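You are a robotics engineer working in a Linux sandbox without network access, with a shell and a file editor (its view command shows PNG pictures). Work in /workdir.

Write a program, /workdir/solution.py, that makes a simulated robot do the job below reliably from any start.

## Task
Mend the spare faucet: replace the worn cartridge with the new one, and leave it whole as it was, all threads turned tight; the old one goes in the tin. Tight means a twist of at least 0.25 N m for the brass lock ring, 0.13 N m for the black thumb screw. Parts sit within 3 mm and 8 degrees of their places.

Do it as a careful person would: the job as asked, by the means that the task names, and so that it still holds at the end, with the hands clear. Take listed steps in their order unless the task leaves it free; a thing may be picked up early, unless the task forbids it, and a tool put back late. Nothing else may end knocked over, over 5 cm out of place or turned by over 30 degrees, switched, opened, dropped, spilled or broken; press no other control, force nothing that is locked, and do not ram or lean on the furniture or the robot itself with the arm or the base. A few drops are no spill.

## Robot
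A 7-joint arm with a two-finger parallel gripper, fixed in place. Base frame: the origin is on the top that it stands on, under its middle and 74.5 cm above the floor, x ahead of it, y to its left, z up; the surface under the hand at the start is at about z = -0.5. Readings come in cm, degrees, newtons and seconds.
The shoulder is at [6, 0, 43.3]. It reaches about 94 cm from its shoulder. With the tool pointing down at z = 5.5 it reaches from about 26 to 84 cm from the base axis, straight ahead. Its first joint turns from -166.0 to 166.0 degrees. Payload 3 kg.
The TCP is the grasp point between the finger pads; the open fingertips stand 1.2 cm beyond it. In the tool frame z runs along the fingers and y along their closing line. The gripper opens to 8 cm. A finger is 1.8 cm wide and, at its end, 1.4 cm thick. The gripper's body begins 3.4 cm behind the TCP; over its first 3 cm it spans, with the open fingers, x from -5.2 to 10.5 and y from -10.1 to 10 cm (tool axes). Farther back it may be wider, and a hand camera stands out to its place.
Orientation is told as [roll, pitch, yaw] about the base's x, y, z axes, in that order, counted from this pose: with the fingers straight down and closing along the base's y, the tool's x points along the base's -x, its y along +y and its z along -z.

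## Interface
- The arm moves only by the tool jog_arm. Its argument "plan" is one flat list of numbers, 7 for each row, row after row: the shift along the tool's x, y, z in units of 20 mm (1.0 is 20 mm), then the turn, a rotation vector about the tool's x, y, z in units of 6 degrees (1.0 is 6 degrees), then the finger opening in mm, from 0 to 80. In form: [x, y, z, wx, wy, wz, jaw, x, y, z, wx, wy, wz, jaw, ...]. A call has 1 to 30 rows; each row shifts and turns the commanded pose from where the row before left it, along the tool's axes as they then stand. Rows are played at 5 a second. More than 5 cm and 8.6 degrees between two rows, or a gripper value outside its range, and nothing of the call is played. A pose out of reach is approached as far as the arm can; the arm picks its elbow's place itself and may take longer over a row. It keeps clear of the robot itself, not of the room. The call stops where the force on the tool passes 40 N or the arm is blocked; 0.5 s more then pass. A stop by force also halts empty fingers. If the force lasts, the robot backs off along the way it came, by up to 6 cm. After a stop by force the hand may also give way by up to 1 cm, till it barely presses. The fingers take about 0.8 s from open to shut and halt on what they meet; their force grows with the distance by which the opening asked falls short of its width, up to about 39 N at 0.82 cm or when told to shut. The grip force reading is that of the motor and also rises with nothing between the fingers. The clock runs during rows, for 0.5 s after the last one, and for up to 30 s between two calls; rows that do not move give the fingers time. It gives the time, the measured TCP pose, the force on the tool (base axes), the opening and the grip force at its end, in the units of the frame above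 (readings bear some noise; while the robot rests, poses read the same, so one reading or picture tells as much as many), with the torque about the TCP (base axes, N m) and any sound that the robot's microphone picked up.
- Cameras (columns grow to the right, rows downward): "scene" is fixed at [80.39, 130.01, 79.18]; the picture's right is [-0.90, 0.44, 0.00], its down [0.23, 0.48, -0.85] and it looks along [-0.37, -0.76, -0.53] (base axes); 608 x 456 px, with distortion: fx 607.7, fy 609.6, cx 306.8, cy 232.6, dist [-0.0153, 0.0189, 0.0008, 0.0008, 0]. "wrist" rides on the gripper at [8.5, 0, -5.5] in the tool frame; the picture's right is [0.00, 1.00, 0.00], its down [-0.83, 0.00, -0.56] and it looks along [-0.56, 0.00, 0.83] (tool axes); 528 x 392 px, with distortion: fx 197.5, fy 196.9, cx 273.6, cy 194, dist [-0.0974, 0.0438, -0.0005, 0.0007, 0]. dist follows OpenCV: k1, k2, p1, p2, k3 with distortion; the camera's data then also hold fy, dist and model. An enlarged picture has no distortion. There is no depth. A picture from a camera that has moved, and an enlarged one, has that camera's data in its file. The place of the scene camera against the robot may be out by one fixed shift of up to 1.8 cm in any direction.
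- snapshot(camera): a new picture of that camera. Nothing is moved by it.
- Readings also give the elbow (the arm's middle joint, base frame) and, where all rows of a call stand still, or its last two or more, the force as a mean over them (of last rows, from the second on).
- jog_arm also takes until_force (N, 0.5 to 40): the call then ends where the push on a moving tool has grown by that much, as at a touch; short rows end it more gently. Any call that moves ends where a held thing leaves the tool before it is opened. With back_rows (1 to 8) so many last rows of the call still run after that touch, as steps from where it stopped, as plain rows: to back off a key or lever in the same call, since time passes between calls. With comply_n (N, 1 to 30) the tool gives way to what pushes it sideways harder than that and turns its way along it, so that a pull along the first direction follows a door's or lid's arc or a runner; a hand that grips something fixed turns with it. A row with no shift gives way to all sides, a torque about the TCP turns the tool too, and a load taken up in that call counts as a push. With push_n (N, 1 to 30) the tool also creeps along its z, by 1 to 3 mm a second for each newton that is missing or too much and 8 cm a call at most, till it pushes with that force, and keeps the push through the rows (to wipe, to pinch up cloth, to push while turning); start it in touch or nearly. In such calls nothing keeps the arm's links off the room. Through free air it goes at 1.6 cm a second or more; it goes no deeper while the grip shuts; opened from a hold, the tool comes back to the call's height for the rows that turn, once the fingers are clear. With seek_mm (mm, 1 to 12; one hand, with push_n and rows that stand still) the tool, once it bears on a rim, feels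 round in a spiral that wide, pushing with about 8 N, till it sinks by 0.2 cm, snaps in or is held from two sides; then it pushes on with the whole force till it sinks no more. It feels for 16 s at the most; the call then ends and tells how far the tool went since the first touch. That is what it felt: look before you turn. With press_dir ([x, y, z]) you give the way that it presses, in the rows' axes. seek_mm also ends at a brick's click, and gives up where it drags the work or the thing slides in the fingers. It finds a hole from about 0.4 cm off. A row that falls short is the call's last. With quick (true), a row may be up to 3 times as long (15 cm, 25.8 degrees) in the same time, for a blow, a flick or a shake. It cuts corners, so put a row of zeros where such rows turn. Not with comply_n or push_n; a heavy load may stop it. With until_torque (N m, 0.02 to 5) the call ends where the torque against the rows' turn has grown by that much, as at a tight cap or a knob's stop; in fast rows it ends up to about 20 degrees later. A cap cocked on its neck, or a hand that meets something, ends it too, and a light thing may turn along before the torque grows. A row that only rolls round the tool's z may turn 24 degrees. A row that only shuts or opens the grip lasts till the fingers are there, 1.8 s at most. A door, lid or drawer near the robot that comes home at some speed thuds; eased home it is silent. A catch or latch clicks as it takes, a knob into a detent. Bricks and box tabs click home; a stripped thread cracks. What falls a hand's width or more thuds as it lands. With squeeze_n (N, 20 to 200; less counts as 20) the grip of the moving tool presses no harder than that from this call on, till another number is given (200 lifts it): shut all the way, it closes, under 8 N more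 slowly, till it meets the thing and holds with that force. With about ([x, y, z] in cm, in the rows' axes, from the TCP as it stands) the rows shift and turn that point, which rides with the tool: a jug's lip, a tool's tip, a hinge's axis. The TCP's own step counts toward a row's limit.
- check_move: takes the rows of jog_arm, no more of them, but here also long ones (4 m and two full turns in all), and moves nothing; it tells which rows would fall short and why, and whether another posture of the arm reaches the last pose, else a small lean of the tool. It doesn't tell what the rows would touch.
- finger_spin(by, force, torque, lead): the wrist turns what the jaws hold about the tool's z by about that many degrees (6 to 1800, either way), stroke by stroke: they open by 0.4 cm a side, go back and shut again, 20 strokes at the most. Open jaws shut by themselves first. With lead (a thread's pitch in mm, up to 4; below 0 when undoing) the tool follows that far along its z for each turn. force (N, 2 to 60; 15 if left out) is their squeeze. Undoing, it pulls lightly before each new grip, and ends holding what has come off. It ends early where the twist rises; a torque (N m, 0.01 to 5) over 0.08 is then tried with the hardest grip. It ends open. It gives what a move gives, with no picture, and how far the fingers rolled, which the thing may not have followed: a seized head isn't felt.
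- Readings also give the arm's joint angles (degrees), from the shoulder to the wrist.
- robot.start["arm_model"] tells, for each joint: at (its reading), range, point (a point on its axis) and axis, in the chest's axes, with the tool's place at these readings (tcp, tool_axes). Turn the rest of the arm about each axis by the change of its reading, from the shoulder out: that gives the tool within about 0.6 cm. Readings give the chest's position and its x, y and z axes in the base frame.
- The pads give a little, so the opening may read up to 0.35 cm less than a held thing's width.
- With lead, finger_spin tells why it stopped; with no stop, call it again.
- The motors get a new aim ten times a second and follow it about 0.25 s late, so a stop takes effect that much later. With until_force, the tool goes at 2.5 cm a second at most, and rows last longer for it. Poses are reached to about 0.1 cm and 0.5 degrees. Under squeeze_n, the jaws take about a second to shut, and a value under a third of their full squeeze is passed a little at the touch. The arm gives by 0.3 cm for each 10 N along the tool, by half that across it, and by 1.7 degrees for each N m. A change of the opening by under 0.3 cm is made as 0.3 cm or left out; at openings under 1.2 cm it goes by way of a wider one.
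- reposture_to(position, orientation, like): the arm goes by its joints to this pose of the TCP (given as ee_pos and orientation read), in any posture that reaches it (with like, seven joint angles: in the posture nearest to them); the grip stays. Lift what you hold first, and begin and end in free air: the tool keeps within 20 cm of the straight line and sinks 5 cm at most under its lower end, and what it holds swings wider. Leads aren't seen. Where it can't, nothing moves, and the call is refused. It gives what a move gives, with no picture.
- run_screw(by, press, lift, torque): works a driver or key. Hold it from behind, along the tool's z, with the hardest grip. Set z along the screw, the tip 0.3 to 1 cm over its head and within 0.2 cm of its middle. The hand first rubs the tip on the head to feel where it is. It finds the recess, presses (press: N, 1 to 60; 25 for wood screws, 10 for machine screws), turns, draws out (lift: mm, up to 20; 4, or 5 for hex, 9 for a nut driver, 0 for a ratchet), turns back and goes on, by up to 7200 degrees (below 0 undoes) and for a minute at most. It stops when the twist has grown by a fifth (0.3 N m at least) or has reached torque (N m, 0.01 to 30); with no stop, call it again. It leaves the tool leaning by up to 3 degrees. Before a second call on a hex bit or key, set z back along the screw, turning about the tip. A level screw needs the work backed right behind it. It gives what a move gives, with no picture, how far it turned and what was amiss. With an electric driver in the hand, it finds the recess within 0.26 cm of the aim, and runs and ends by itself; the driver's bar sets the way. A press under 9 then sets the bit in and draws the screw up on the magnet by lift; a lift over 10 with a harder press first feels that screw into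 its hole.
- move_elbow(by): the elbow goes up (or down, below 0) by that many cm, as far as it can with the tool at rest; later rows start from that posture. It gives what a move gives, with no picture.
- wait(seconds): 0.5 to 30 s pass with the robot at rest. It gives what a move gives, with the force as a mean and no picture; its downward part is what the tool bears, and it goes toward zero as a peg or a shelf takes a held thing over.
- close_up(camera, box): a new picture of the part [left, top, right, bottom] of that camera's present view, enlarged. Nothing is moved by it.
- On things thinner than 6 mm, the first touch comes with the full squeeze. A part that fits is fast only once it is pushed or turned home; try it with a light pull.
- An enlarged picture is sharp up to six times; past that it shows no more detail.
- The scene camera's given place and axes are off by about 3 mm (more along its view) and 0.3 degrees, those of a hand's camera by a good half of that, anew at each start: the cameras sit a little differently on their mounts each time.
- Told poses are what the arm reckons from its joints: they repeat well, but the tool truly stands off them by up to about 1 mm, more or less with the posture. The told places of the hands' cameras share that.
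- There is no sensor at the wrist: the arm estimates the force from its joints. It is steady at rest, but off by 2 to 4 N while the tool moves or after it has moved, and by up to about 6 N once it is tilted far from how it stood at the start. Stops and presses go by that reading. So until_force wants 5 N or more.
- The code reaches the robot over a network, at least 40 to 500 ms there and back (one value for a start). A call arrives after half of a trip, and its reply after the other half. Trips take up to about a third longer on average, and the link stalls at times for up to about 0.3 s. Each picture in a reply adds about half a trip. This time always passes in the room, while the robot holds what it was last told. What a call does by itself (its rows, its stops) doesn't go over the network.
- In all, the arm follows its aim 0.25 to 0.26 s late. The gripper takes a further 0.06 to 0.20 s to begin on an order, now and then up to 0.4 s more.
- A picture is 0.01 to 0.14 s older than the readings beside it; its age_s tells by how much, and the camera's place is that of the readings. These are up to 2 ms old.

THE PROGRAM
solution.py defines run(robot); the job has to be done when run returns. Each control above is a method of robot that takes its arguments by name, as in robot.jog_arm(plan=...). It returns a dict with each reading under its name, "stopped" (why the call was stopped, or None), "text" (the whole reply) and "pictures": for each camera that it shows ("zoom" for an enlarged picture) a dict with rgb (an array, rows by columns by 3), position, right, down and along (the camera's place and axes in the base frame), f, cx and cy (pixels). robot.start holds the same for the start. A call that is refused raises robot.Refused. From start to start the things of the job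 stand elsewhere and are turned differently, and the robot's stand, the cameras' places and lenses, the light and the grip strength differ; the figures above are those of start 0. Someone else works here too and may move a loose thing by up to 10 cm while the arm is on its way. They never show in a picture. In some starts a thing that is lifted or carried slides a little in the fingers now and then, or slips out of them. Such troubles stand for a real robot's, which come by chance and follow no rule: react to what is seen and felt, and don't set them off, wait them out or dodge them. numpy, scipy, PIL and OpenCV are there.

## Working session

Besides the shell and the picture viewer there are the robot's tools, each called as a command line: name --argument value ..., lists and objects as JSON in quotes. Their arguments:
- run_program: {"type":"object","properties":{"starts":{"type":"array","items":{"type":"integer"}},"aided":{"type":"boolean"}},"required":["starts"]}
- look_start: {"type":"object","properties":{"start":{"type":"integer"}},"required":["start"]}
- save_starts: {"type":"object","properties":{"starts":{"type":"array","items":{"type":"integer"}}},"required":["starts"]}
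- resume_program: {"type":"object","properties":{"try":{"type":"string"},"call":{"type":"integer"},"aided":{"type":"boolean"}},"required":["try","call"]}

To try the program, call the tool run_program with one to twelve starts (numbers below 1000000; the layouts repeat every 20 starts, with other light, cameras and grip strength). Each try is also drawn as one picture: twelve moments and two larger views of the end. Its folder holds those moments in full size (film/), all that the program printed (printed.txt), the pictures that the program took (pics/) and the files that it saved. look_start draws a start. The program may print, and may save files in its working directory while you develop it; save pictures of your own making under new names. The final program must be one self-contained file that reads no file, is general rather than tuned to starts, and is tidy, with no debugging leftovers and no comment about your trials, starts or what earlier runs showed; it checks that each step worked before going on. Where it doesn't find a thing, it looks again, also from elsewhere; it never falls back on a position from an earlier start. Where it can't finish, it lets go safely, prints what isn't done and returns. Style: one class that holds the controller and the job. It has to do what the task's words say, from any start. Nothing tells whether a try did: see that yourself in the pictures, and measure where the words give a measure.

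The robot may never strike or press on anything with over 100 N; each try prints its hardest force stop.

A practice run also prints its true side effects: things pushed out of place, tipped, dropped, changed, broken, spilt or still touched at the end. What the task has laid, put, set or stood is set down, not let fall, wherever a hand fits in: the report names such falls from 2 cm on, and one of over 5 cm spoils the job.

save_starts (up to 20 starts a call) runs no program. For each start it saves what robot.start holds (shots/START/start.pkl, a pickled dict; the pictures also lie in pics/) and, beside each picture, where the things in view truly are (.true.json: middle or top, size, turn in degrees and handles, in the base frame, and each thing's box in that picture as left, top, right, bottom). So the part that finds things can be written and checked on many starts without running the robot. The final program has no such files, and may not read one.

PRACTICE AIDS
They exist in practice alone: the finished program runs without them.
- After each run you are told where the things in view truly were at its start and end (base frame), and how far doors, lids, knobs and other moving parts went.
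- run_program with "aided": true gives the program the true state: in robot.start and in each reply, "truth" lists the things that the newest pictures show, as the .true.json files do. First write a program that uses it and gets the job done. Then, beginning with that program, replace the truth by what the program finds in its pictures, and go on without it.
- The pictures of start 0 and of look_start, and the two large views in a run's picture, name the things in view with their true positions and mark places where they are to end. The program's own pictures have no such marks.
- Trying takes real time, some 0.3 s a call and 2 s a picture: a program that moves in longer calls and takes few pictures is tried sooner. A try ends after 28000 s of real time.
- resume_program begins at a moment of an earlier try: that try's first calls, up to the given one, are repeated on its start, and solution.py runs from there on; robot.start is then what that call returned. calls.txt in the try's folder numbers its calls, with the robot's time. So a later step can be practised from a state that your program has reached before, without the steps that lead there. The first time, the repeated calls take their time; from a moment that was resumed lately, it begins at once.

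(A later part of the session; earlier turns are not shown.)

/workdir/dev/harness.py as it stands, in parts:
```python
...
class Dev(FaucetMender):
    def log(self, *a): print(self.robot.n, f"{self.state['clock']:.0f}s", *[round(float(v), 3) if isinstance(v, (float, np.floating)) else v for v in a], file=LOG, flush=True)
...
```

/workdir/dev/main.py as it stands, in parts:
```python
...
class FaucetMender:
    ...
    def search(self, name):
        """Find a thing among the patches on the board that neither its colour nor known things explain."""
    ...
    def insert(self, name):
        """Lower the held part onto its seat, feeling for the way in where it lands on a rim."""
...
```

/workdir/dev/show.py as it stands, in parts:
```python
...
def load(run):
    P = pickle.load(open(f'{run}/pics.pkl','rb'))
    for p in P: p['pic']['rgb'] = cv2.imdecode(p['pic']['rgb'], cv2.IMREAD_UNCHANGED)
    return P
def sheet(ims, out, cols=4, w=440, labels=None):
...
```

run_program --starts '[44,45,46,47,48,49,50,51,52,53,54,55]' --aided true

```text
start 44: the program ran to its end; ended at 341 s after 214 calls; force stops 0; side effects: none; picture: runs/038_start44/film.png
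truly, at the start (base frame, cm): new cartridge middle [32.4, 30.0, 4.1], turned -84.0 degrees; tap lever middle [42.3, 45.1, 13.4], turned -128.0 degrees; chrome dome middle [44.8, 43.1, 10.7], turned -128.0 degrees; black thumb screw middle [44.8, 43.1, 14.1], turned -108.0 degrees; scrap top [50.3, 64.8, 1.1], turned -128.0 degrees; spare faucet middle [42.4, 45.0, 5.6], turned -128.0 degrees; tap parts board middle [40.7, 46.3, 0.3], turned -128.0 degrees
truly, at the end (base frame, cm): new cartridge middle [32.4, 30.0, 4.1], turned -84.0 degrees; tap lever middle [42.3, 45.1, 13.4], turned -129.0 degrees; chrome dome middle [44.7, 43.1, 10.7], turned -128.0 degrees; black thumb screw middle [44.7, 43.1, 14.3], turned 177.0 degrees; scrap top [50.3, 64.8, 1.1], turned -128.0 degrees; spare faucet middle [42.3, 44.9, 5.6], turned -128.0 degrees; tin middle [50.3, 64.8, 2.0], turned -128.0 degrees; tap parts board middle [40.7, 46.3, 0.3], turned -128.0 degrees; tap leaflet middle [64.8, 29.3, 13.9], turned -129.0 degrees

start 45: the program ran to its end; ended at 355 s after 212 calls; force stops 0; side effects: bt screw is still touched; picture: runs/038_start45/film.png
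truly, at the start (base frame, cm): new cartridge middle [28.8, 1.2, 3.9], turned -175.0 degrees; tap lever middle [51.8, 4.6, 13.8], turned -176.0 degrees; chrome dome middle [52.0, 1.2, 10.9], turned -176.0 degrees; black thumb screw middle [52.0, 1.2, 14.5], turned 177.0 degrees; scrap top [71.6, 11.8, 0.6], turned -176.0 degrees; spare faucet middle [51.8, 4.5, 5.4], turned -176.0 degrees; tap parts board middle [51.6, 6.6, -0.2], turned -176.0 degrees; tin middle [71.6, 11.8, 1.5], turned -176.0 degrees; tap leaflet middle [55.1, -26.1, 13.3], turned -165.0 degrees
truly, at the end (base frame, cm): tap lever middle [51.8, 4.6, 13.7], turned -176.0 degrees; chrome dome middle [52.0, 1.2, 10.9], turned -176.0 degrees; black thumb screw middle [52.0, 1.2, 14.7], turned 27.0 degrees; scrap top [71.6, 11.8, 0.6], turned -176.0 degrees; spare faucet middle [51.8, 4.5, 5.4], turned -176.0 degrees; tap parts board middle [51.6, 6.6, -0.2], turned -176.0 degrees; tin middle [71.6, 11.8, 1.5], turned -176.0 degrees; tap leaflet middle [55.1, -26.1, 13.3], turned -165.0 degrees

start 46: the program ran to its end; ended at 711 s after 387 calls; force stops 0; side effects: none; picture: runs/038_start46/film.png
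truly, at the start (base frame, cm): new cartridge middle [30.3, 30.7, 3.3], turned 91.0 degrees; tap lever middle [35.4, 40.3, 12.5], turned -125.0 degrees; chrome dome middle [38.0, 38.4, 9.8], turned -125.0 degrees; black thumb screw middle [38.0, 38.4, 13.2], turned 169.0 degrees; scrap top [42.5, 60.8, 0.3], turned -125.0 degrees; spare faucet middle [35.6, 40.2, 4.7], turned -125.0 degrees; tap parts board middle [33.7, 41.5, -0.5], turned -125.0 degrees
truly, at the end (base frame, cm): new cartridge middle [30.3, 30.7, 3.3], turned 91.0 degrees; tap lever middle [28.3, 41.1, 1.2], turned -168.0 degrees; brass lock ring middle [29.7, 53.1, 0.8], turned 107.0 degrees; chrome dome middle [17.4, 35.6, 1.3], turned -123.0 degrees; black thumb screw middle [29.0, 38.0, 1.7], turned 58.0 degrees; worn cartridge middle [38.4, 37.7, 11.8], turned -114.0 degrees; scrap top [42.5, 60.8, 0.3], turned -125.0 degrees; tin middle [42.5, 60.8, 1.2], turned -125.0 degrees; spare faucet middle [35.6, 40.1, 4.7], turned -126.0 degrees; tap parts board middle [33.7, 41.5, -0.5], turned -125.0 degrees; tap leaflet middle [57.7, 21.1, 11.8], turned -127.0 degrees

start 47: the program ran to its end; ended at 624 s after 374 calls; force stops 0; side effects: none; picture: runs/038_start47/film.png
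truly, at the start (base frame, cm): new cartridge middle [42.2, 12.8, 4.3], turned 106.0 degrees; tap lever middle [50.6, 25.5, 13.9], turned -143.0 degrees; chrome dome middle [52.6, 22.9, 11.1], turned -143.0 degrees; black thumb screw middle [52.6, 22.9, 14.6], turned 8.0 degrees; scrap top [63.1, 42.0, 1.2], turned -143.0 degrees; tap leaflet middle [67.6, 2.3, 13.1], turned -155.0 degrees
truly, at the end (base frame, cm):

start 48: the program ran to its end; ended at 524 s after 322 calls; force stops 0; side effects: bt worn was dropped, not set down; picture: runs/038_start48/film.png
truly, at the start (base frame, cm): new cartridge middle [33.9, 27.0, 4.3], turned 116.0 degrees; tap lever middle [48.2, 40.5, 14.2], turned -139.0 degrees; chrome dome middle [50.4, 38.0, 11.2], turned -139.0 degrees; black thumb screw middle [50.4, 38.0, 14.7], turned -139.0 degrees; scrap top [59.7, 58.5, 1.1], turned -139.0 degrees; tap leaflet middle [65.3, 21.0, 12.9], turned -139.0 degrees; spare faucet middle [48.3, 40.4, 5.8], turned -139.0 degrees
truly, at the end (base frame, cm): new cartridge middle [34.0, 27.1, 4.3], turned 117.0 degrees; tap lever middle [36.1, 36.0, 2.1], turned -155.0 degrees; brass lock ring middle [33.5, 34.5, 2.6], turned 48.0 degrees; chrome dome middle [29.3, 39.5, 2.1], turned -137.0 degrees; black thumb screw middle [22.1, 29.7, 1.9], turned 175.0 degrees; worn cartridge middle [58.8, 46.1, 2.3], turned -53.0 degrees; scrap top [59.7, 58.5, 1.1], turned -139.0 degrees; spare faucet middle [48.3, 40.4, 5.8], turned -139.0 degrees; tap parts board middle [46.8, 42.0, 0.2], turned -139.0 degrees; tap leaflet middle [65.3, 21.0, 12.9], turned -139.0 degrees; tin middle [59.7, 58.5, 2.1], turned -139.0 degrees

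start 49: the program ran to its end; ended at 433 s after 245 calls; force stops 0; side effects: bt screw is still touched; picture: runs/038_start49/film.png
truly, at the start (base frame, cm): new cartridge middle [28.6, -1.7, 3.9], turned 163.0 degrees; tap lever middle [46.3, 8.6, 13.2], turned -169.0 degrees; chrome dome middle [46.8, 5.5, 10.3], turned -169.0 degrees; black thumb screw middle [46.8, 5.5, 13.7], turned -169.0 degrees; scrap top [65.0, 17.8, 0.8], turned -169.0 degrees; tap leaflet middle [47.9, -19.5, 13.0], turned -172.0 degrees; spare faucet middle [46.3, 8.4, 5.3], turned -169.0 degrees
truly, at the end (base frame, cm): tap lever middle [45.2, 8.3, 11.6], turned -134.0 degrees; brass lock ring middle [46.8, 5.5, 10.1], turned 20.0 degrees; chrome dome middle [46.8, 5.5, 10.3], turned -170.0 degrees; black thumb screw middle [45.3, 6.2, 14.0], turned -130.0 degrees; worn cartridge middle [46.9, 5.4, 9.9], turned -170.0 degrees; scrap top [65.0, 17.8, 0.8], turned -169.0 degrees; spare faucet middle [46.3, 8.4, 5.3], turned -170.0 degrees; tap parts board middle [45.9, 10.5, 0.0], turned -169.0 degrees; tap leaflet middle [47.9, -19.5, 13.0], turned -172.0 degrees; tin middle [65.0, 17.8, 1.7], turned -169.0 degrees

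start 50: the program ran to its end; ended at 517 s after 280 calls; force stops 0; side effects: none; picture: runs/038_start50/film.png
truly, at the start (base frame, cm): new cartridge middle [11.0, 34.8, 3.6], turned -148.0 degrees; tap lever middle [8.9, 48.4, 13.5], turned -102.0 degrees; chrome dome middle [12.3, 47.7, 10.6], turned -102.0 degrees; black thumb screw middle [12.3, 47.7, 14.2], turned -110.0 degrees; scrap top [7.5, 70.6, 0.4], turned -102.0 degrees; tap leaflet middle [32.7, 36.3, 12.5], turned -104.0 degrees; spare faucet middle [9.1, 48.3, 5.1], turned -102.0 degrees
truly, at the end (base frame, cm): new cartridge middle [10.9, 34.8, 3.6], turned -148.0 degrees; tap lever middle [-4.4, 32.2, 1.4], turned -57.0 degrees; chrome dome middle [12.3, 47.7, 10.7], turned -102.0 degrees; black thumb screw middle [-1.5, 34.0, 1.9], turned -38.0 degrees; worn cartridge middle [12.3, 47.7, 10.1], turned -102.0 degrees; scrap top [7.5, 70.6, 0.4], turned -102.0 degrees; tin middle [7.5, 70.6, 1.3], turned -102.0 degrees; spare faucet middle [9.1, 48.3, 5.1], turned -102.0 degrees; tap parts board middle [6.9, 48.8, -0.5], turned -102.0 degrees; tap leaflet middle [32.7, 36.3, 12.5], turned -104.0 degrees

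start 51: the program ran to its end; ended at 347 s after 212 calls; force stops 0; side effects: none; picture: runs/038_start51/film.png
truly, at the start (base frame, cm): new cartridge middle [43.1, 17.2, 3.7], turned 125.0 degrees; tap lever middle [47.4, 28.9, 13.3], turned -142.0 degrees; chrome dome middle [49.4, 26.3, 10.5], turned -142.0 degrees; black thumb screw middle [49.4, 26.3, 14.0], turned -85.0 degrees; scrap top [59.9, 45.7, 0.5], turned -142.0 degrees; tap leaflet middle [68.0, 4.6, 12.8], turned -140.0 degrees; spare faucet middle [47.5, 28.7, 5.2], turned -142.0 degrees
truly, at the end (base frame, cm): new cartridge middle [43.1, 17.2, 3.7], turned 125.0 degrees; tap lever middle [47.4, 28.9, 13.2], turned -143.0 degrees; chrome dome middle [49.4, 26.1, 10.5], turned -143.0 degrees; black thumb screw middle [88.4, 31.8, 0.3], turned 13.0 degrees; scrap top [59.9, 45.7, 0.5], turned -142.0 degrees; tin middle [59.9, 45.7, 1.4], turned -142.0 degrees; spare faucet middle [47.5, 28.6, 5.2], turned -143.0 degrees; tap parts board middle [46.2, 30.4, -0.3], turned -142.0 degrees; tap leaflet middle [68.0, 4.6, 12.8], turned -140.0 degrees

start 52: the program ran to its end; ended at 509 s after 336 calls; force stops 0; side effects: none; picture: runs/038_start52/film.png
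truly, at the start (base frame, cm): new cartridge middle [17.0, 26.5, 3.7], turned -163.0 degrees; tap lever middle [16.2, 44.2, 13.0], turned -101.0 degrees; chrome dome middle [19.4, 43.6, 10.2], turned -101.0 degrees; black thumb screw middle [19.4, 43.6, 13.7], turned -38.0 degrees; scrap top [14.3, 65.0, 0.6], turned -101.0 degrees; spare faucet middle [16.4, 44.2, 5.1], turned -101.0 degrees; tap parts board middle [14.2, 44.6, -0.2], turned -101.0 degrees; tin middle [14.3, 65.0, 1.5], turned -101.0 degrees; tap leaflet middle [40.1, 34.8, 12.4], turned -97.0 degrees
truly, at the end (base frame, cm): new cartridge middle [14.7, 31.6, 1.8], turned -151.0 degrees; tap lever middle [5.1, 36.5, 1.5], turned -147.0 degrees; brass lock ring middle [18.2, 50.4, 1.9], turned 13.0 degrees; chrome dome middle [10.5, 51.1, 1.6], turned -132.0 degrees; black thumb screw middle [6.8, 33.8, 2.0], turned 116.0 degrees; worn cartridge middle [14.3, 64.9, 4.1], turned -56.0 degrees; scrap top [14.3, 64.9, 0.6], turned -101.0 degrees; spare faucet middle [16.5, 44.1, 5.1], turned -102.0 degrees; tap parts board middle [14.2, 44.6, -0.2], turned -101.0 degrees; tap leaflet middle [40.1, 34.8, 12.4], turned -97.0 degrees; tin middle [14.3, 64.9, 1.5], turned -101.0 degrees

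start 53: the program ran to its end; ended at 384 s after 237 calls; force stops 0; side effects: none; picture: runs/038_start53/film.png
truly, at the start (base frame, cm): new cartridge middle [32.0, 13.5, 3.9], turned -140.0 degrees; tap lever middle [42.6, 27.5, 13.3], turned -142.0 degrees; chrome dome middle [44.6, 24.9, 10.5], turned -142.0 degrees; black thumb screw middle [44.6, 24.9, 14.0], turned -70.0 degrees; scrap top [55.6, 45.1, 0.8], turned -142.0 degrees; spare faucet middle [42.7, 27.3, 5.3], turned -142.0 degrees; tap parts board middle [41.3, 29.1, -0.1], turned -142.0 degrees; tap leaflet middle [53.3, 1.8, 13.4], turned -137.0 degrees
truly, at the end (base frame, cm): new cartridge middle [32.0, 13.5, 3.9], turned -140.0 degrees; tap lever middle [42.6, 27.5, 13.3], turned -143.0 degrees; chrome dome middle [44.6, 24.9, 10.5], turned -142.0 degrees; black thumb screw middle [44.6, 24.9, 14.3], turned 3.0 degrees; scrap top [55.6, 45.1, 0.8], turned -142.0 degrees; tin middle [55.6, 45.1, 1.8], turned -142.0 degrees; spare faucet middle [42.7, 27.3, 5.3], turned -142.0 degrees; tap parts board middle [41.3, 29.1, -0.1], turned -142.0 degrees; tap leaflet middle [53.3, 1.8, 13.4], turned -137.0 degrees

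start 54: the program ran to its end; ended at 431 s after 260 calls; force stops 0; side effects: none; picture: runs/038_start54/film.png
truly, at the start (base frame, cm): new cartridge middle [46.0, 16.6, 3.7], turned -3.0 degrees; tap lever middle [54.0, 21.9, 13.1], turned -145.0 degrees; chrome dome middle [55.9, 19.3, 10.3], turned -145.0 degrees; black thumb screw middle [55.9, 19.3, 13.8], turned 174.0 degrees; scrap top [68.2, 39.0, 0.6], turned -145.0 degrees; tap leaflet middle [69.1, -2.4, 13.7], turned -154.0 degrees; spare faucet middle [54.1, 21.8, 5.2], turned -145.0 degrees
truly, at the end (base frame, cm): new cartridge middle [46.0, 16.6, 3.7], turned -3.0 degrees; tap lever middle [34.6, 19.8, 1.6], turned 169.0 degrees; chrome dome middle [55.8, 19.2, 10.4], turned -146.0 degrees; black thumb screw middle [33.9, 16.6, 2.1], turned -79.0 degrees; worn cartridge middle [55.8, 19.2, 9.8], turned -145.0 degrees; scrap top [68.2, 39.0, 0.6], turned -145.0 degrees; tin middle [68.2, 39.0, 1.5], turned -145.0 degrees; spare faucet middle [54.1, 21.7, 5.2], turned -145.0 degrees; tap parts board middle [52.9, 23.5, -0.2], turned -145.0 degrees; tap leaflet middle [69.1, -2.4, 13.7], turned -154.0 degrees

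start 55: the program ran to its end; ended at 412 s after 254 calls; force stops 0; side effects: bt lever is still touched; picture: runs/038_start55/film.png
truly, at the start (base frame, cm): new cartridge middle [53.3, 7.5, 4.0], turned 175.0 degrees; tap lever middle [56.4, 21.3, 13.3], turned -148.0 degrees; chrome dome middle [58.1, 18.6, 10.5], turned -148.0 degrees; black thumb screw middle [58.1, 18.6, 13.8], turned -148.0 degrees; scrap top [70.9, 37.4, 1.0], turned -148.0 degrees; tap leaflet middle [68.0, -4.6, 12.9], turned -153.0 degrees; spare faucet middle [56.5, 21.2, 5.4], turned -148.0 degrees; tap parts board middle [55.3, 23.0, 0.2], turned -148.0 degrees
truly, at the end (base frame, cm): new cartridge middle [53.3, 7.5, 4.0], turned 175.0 degrees; tap lever middle [56.4, 21.3, 13.1], turned -148.0 degrees; chrome dome middle [58.0, 18.6, 10.5], turned -147.0 degrees; black thumb screw middle [58.0, 18.6, 14.2], turned -141.0 degrees; scrap top [70.9, 37.4, 1.0], turned -148.0 degrees; spare faucet middle [56.4, 21.1, 5.4], turned -147.0 degrees; tap parts board middle [55.3, 23.0, 0.2], turned -148.0 degrees; tap leaflet middle [68.0, -4.6, 12.9], turned -153.0 degrees; tin middle [70.9, 37.4, 1.9], turned -148.0 degrees
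```

```bash
cd /workdir && for r in runs/038_*; do echo "${r:9}: $(grep -h "DROP\|LANDED\|SETBACK" $r/log.txt | grep -v "slipped" | cut -d' ' -f3- | sed 's/ \[.[a-z].*//; s/  */ /g' | tr '\n' '|')"; done; python3 - <<'E'
import sys,re,glob; sys.path.insert(0,'dev')
from show import *
ims=[];lab=[]
for r in sorted(glob.glob('runs/038_*')):
    P=load(r)
    for l in open(r+'/log.txt'):
        m=re.search(r'LANDED (\w+) \[(.*)\] (\d+) #(\d+)',l)
        if m and m[1]!='screw' and float(m[2].split()[2])>8: ims.append(P[int(m[4])+1]['pic']['rgb']); lab.append(r[9:]+' '+m[1]+' '+m[3])
sheet(ims,'m1.png',5,300,lab)
E
```

```text
start44: DROP lever [-2.82 3.71 15.79]|LANDED lever [ 3.2 0. 12.6] 3 #22|LANDED screw [ 0. 0.1 13.5] 0 #22|!! SETBACK the lever part is nowhere to be seen|
start45: DROP lever [-1.83 5.62 16.61]|LANDED lever [ 3.4 -0. 13.4] 4 #24|LANDED screw [ 0. 0. 14.4] 0 #24|!! SETBACK the fingers met something on their way to a part|
start46: DROP lever [ 4.72 11. 15.79]|LANDED lever [9.5 3.6 1.2] 0 #22|LANDED screw [7.1 5.7 1.7] 0 #22|DROP dome [-5.41 0.19 14.66]|LANDED dome [ 0.1 -0.1 9.9] 0 #25|DROP ring [-5.39 0.18 15.65]|LANDED ring [0. 0. 9.9] 0 #37|DROP worn [-2.58 -6.17 18.09]|LANDED worn [-0.7 0.4 11.8] 19 #49|!! SETBACK the worn part is nowhere to be seen|
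start47: DROP lever [ 2.56 11.74 16.21]|LANDED lever [7.6 6.1 1.4] 50 #30|LANDED screw [5.1 7.9 2.6] 69 #30|DROP dome [ 4.09 10.38 16.26]|LANDED dome [-2.2 10. 1.3] 0 #35|DROP ring [ 7.13 13.86 16.03]|LANDED ring [-0.1 0. 15.2] 0 #41|!! SETBACK the ring part is nowhere to be seen|
start48: DROP lever [ 1.02 10.14 16.53]|LANDED lever [ 8.1 12.2 1.4] 0 #27|LANDED screw [12.5 26.7 1.2] 180 #27|DROP dome [-5.27 -0.18 14.98]|LANDED dome [ 0. -0.1 10.6] 0 #30|DROP ring [ 7.18 20.55 16.31]|LANDED ring [ 8.4 15. 1.9] 32 #44|DROP worn [ 1.13 -12.63 18.7 ]|LANDED worn [ 0.6 -11.7 1.6] 90 #48|DROP new [-2.97 17.5 18.49]|LANDED new [ 2.6 19.5 3.6] 0 #52|
start49: DROP lever [-0.47 4.26 15.59]|LANDED lever [ 3.4 0.6 12.5] 43 #24|LANDED screw [ 0.9 1.5 14.1] 62 #24|!! SETBACK the fingers met something on their way to a part|
start50: DROP lever [-5.32 -0.29 16.08]|LANDED lever [ 3.4 0. 13.6] 4 #20|LANDED screw [ 0. -0.1 14.6] 0 #20|DROP dome [-1.17 2.14 16.55]|LANDED dome [ 0. -0.1 10.8] 0 #33|!! SETBACK the dome part is nowhere to be seen|
start51: DROP lever [-3.05 3.77 16.27]|LANDED lever [ 3.3 -0. 13.1] 5 #22|LANDED screw [-19.5 -34.2 0.2] 90 #22|!! SETBACK the lever part is nowhere to be seen|
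start52: DROP lever [-5.1 -0.19 15.9 ]|LANDED lever [ 3.2 0.1 12.8] 4 #21|LANDED screw [-0. 0. 13.7] 0 #21|DROP dome [ 9.33 -8.1 15.92]|LANDED dome [10.3 -5.5 1.4] 0 #34|DROP ring [ 7.22 -6.92 15.8 ]|LANDED ring [ 2.7 -6.5 1.7] 155 #40|DROP worn [-5.18 -0.25 16.5 ]|LANDED worn [-0.1 0. 12.2] 1 #43|DROP new [-6.46 14.69 18.09]|LANDED new [ 2.2 12.7 1.6] 90 #55|
start53: DROP lever [-2.23 3.98 16. ]|LANDED lever [ 3.3 -0. 12.9] 4 #25|LANDED screw [ 0. 0. 13.9] 0 #25|!! SETBACK the lever part is nowhere to be seen|
start54: DROP lever [-5.24 -0.09 15.67]|LANDED lever [ 3.3 0.1 12.7] 4 #20|LANDED screw [ 0. 0.1 13.8] 0 #20|DROP dome [ 1. -3.68 16.01]|LANDED dome [ 0. 0. 10.1] 0 #33|!! SETBACK the dome part is nowhere to be seen|
start55: DROP lever [-2.84 3.86 15.77]|LANDED lever [ 3.2 -0. 12.5] 3 #24|LANDED screw [ 0. 0.1 13.5] 0 #24|!! SETBACK the fingers met something on their way to a part|
```

View /workdir/m1.png

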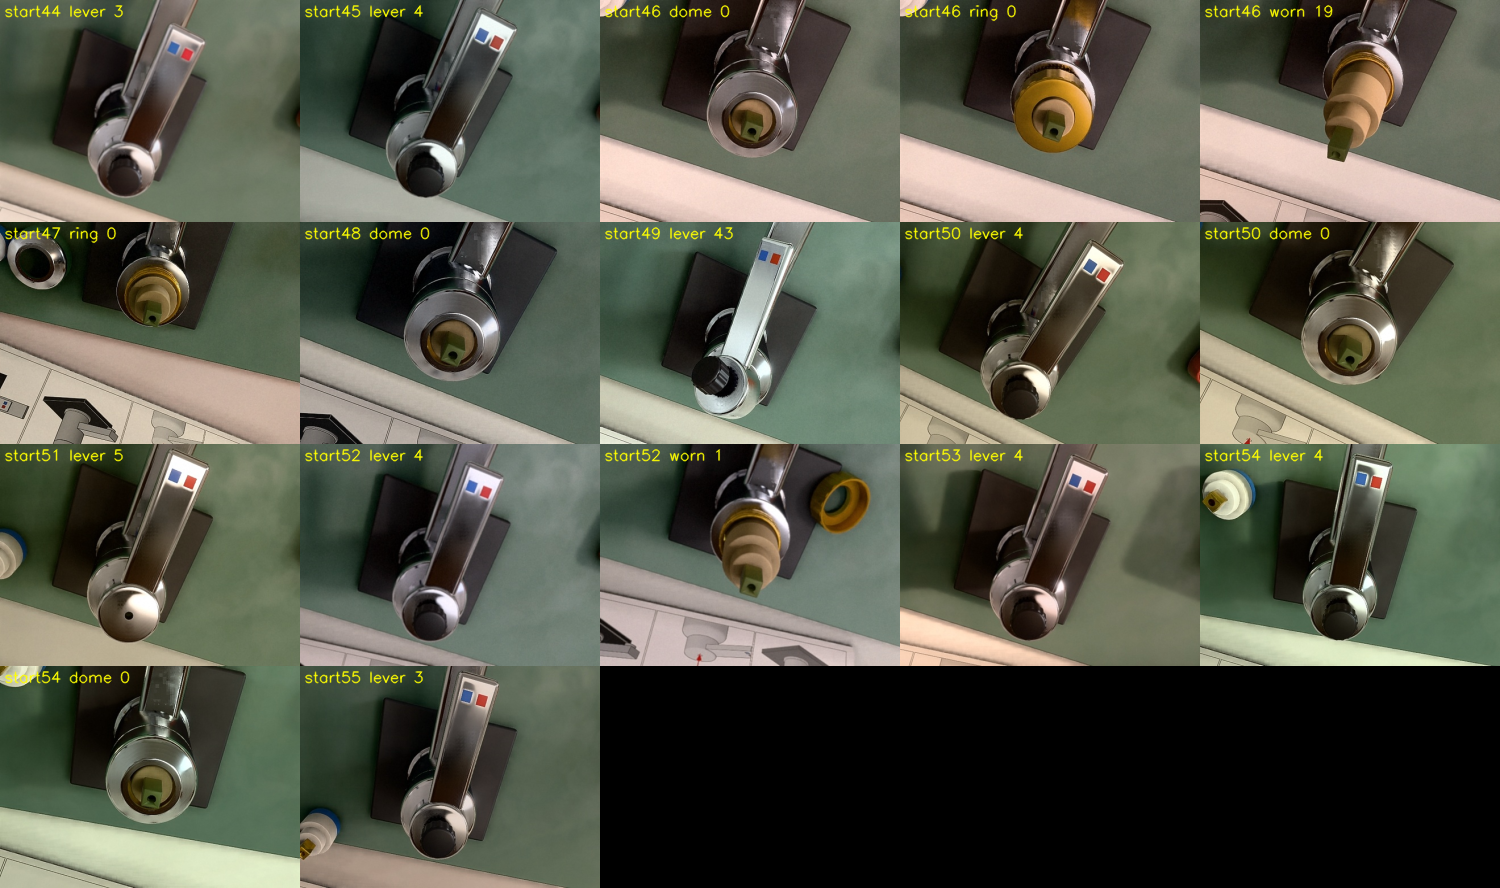

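```bash
cd /workdir && grep "new lost" runs/029_start25/log.txt | tail -5 | cut -c1-120; python3 - <<'E'
import sys,re,glob; sys.path.insert(0,'dev')
from show import *
ims=[]
P=load('runs/029_start25'); L=[p for p in P if p['tag'].startswith('new lost')]; ims+=[p['pic']['rgb'] for p in L[-2:]]
P=load('runs/033_start23'); ims+=[P[24]['pic']['rgb'],P[41]['pic']['rgb']]
P=load('runs/038_start47'); ims+=[P[41]['pic']['rgb']]
P=load('runs/038_start48'); ims+=[P[52]['pic']['rgb']]
sheet(ims,'m1.png',3,500)
E
```

```text
60 110s see #16 new lost 0.744 err [-0.01  0.08 -0.02] tilt 0.0/0 yaw -0.1  1.1s
273 495s see #43 new lost 0.714 err [-0.1   0.26  0.02] tilt 90.0/90 yaw 0.2  0.8s
```

View /workdir/m1.png

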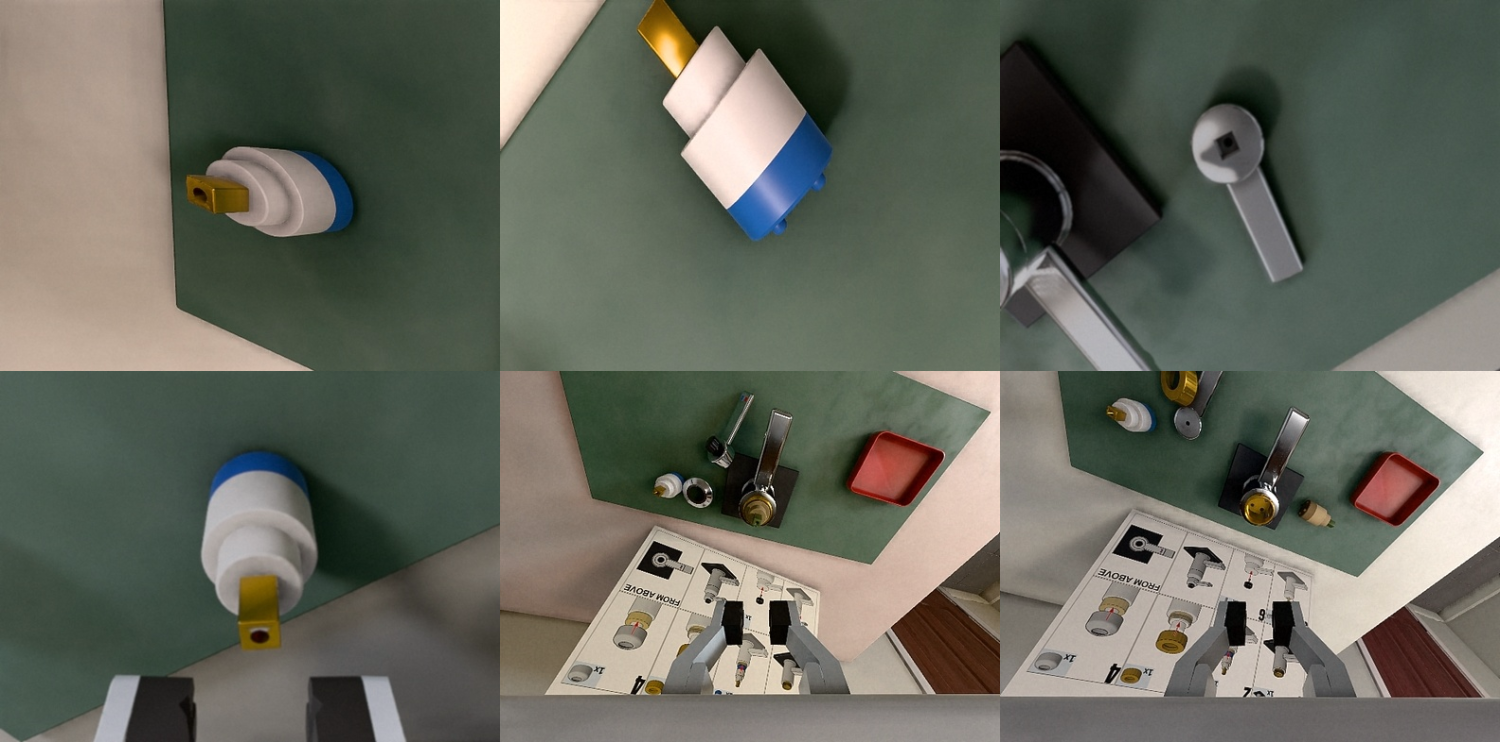

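```bash
cd /workdir && python3 - <<'E'
import json,glob,numpy as np
R=[]
for s in range(60):
    T={}
    for f in glob.glob(f'shots/{s}/**/*.true.json',recursive=True):
        d=json.load(open(f)); 
        for t in (d if isinstance(d,list) else d.get('things',[])): T[t['name']]=t
    if 'tap leaflet' in T and 'chrome dome' in T:
        l,d=T['tap leaflet'],T['chrome dome']; a=np.radians(d['yaw']-90); v=np.subtract(l['centre'],d['centre'])[:2]
        R.append([s,v@[np.cos(a),np.sin(a)],v@[-np.sin(a),np.cos(a)],l['yaw']-d['yaw'],*l['size']])
R=np.array(R); np.set_printoptions(suppress=True,precision=1); print(len(R),R.min(0),R.max(0))
E
```

```text
29 [  2.  -28.6  -1.4 -12.   40.5  18.6  25.6] [ 59.  -22.    7.4  11.   45.3  20.8  28.6]
```

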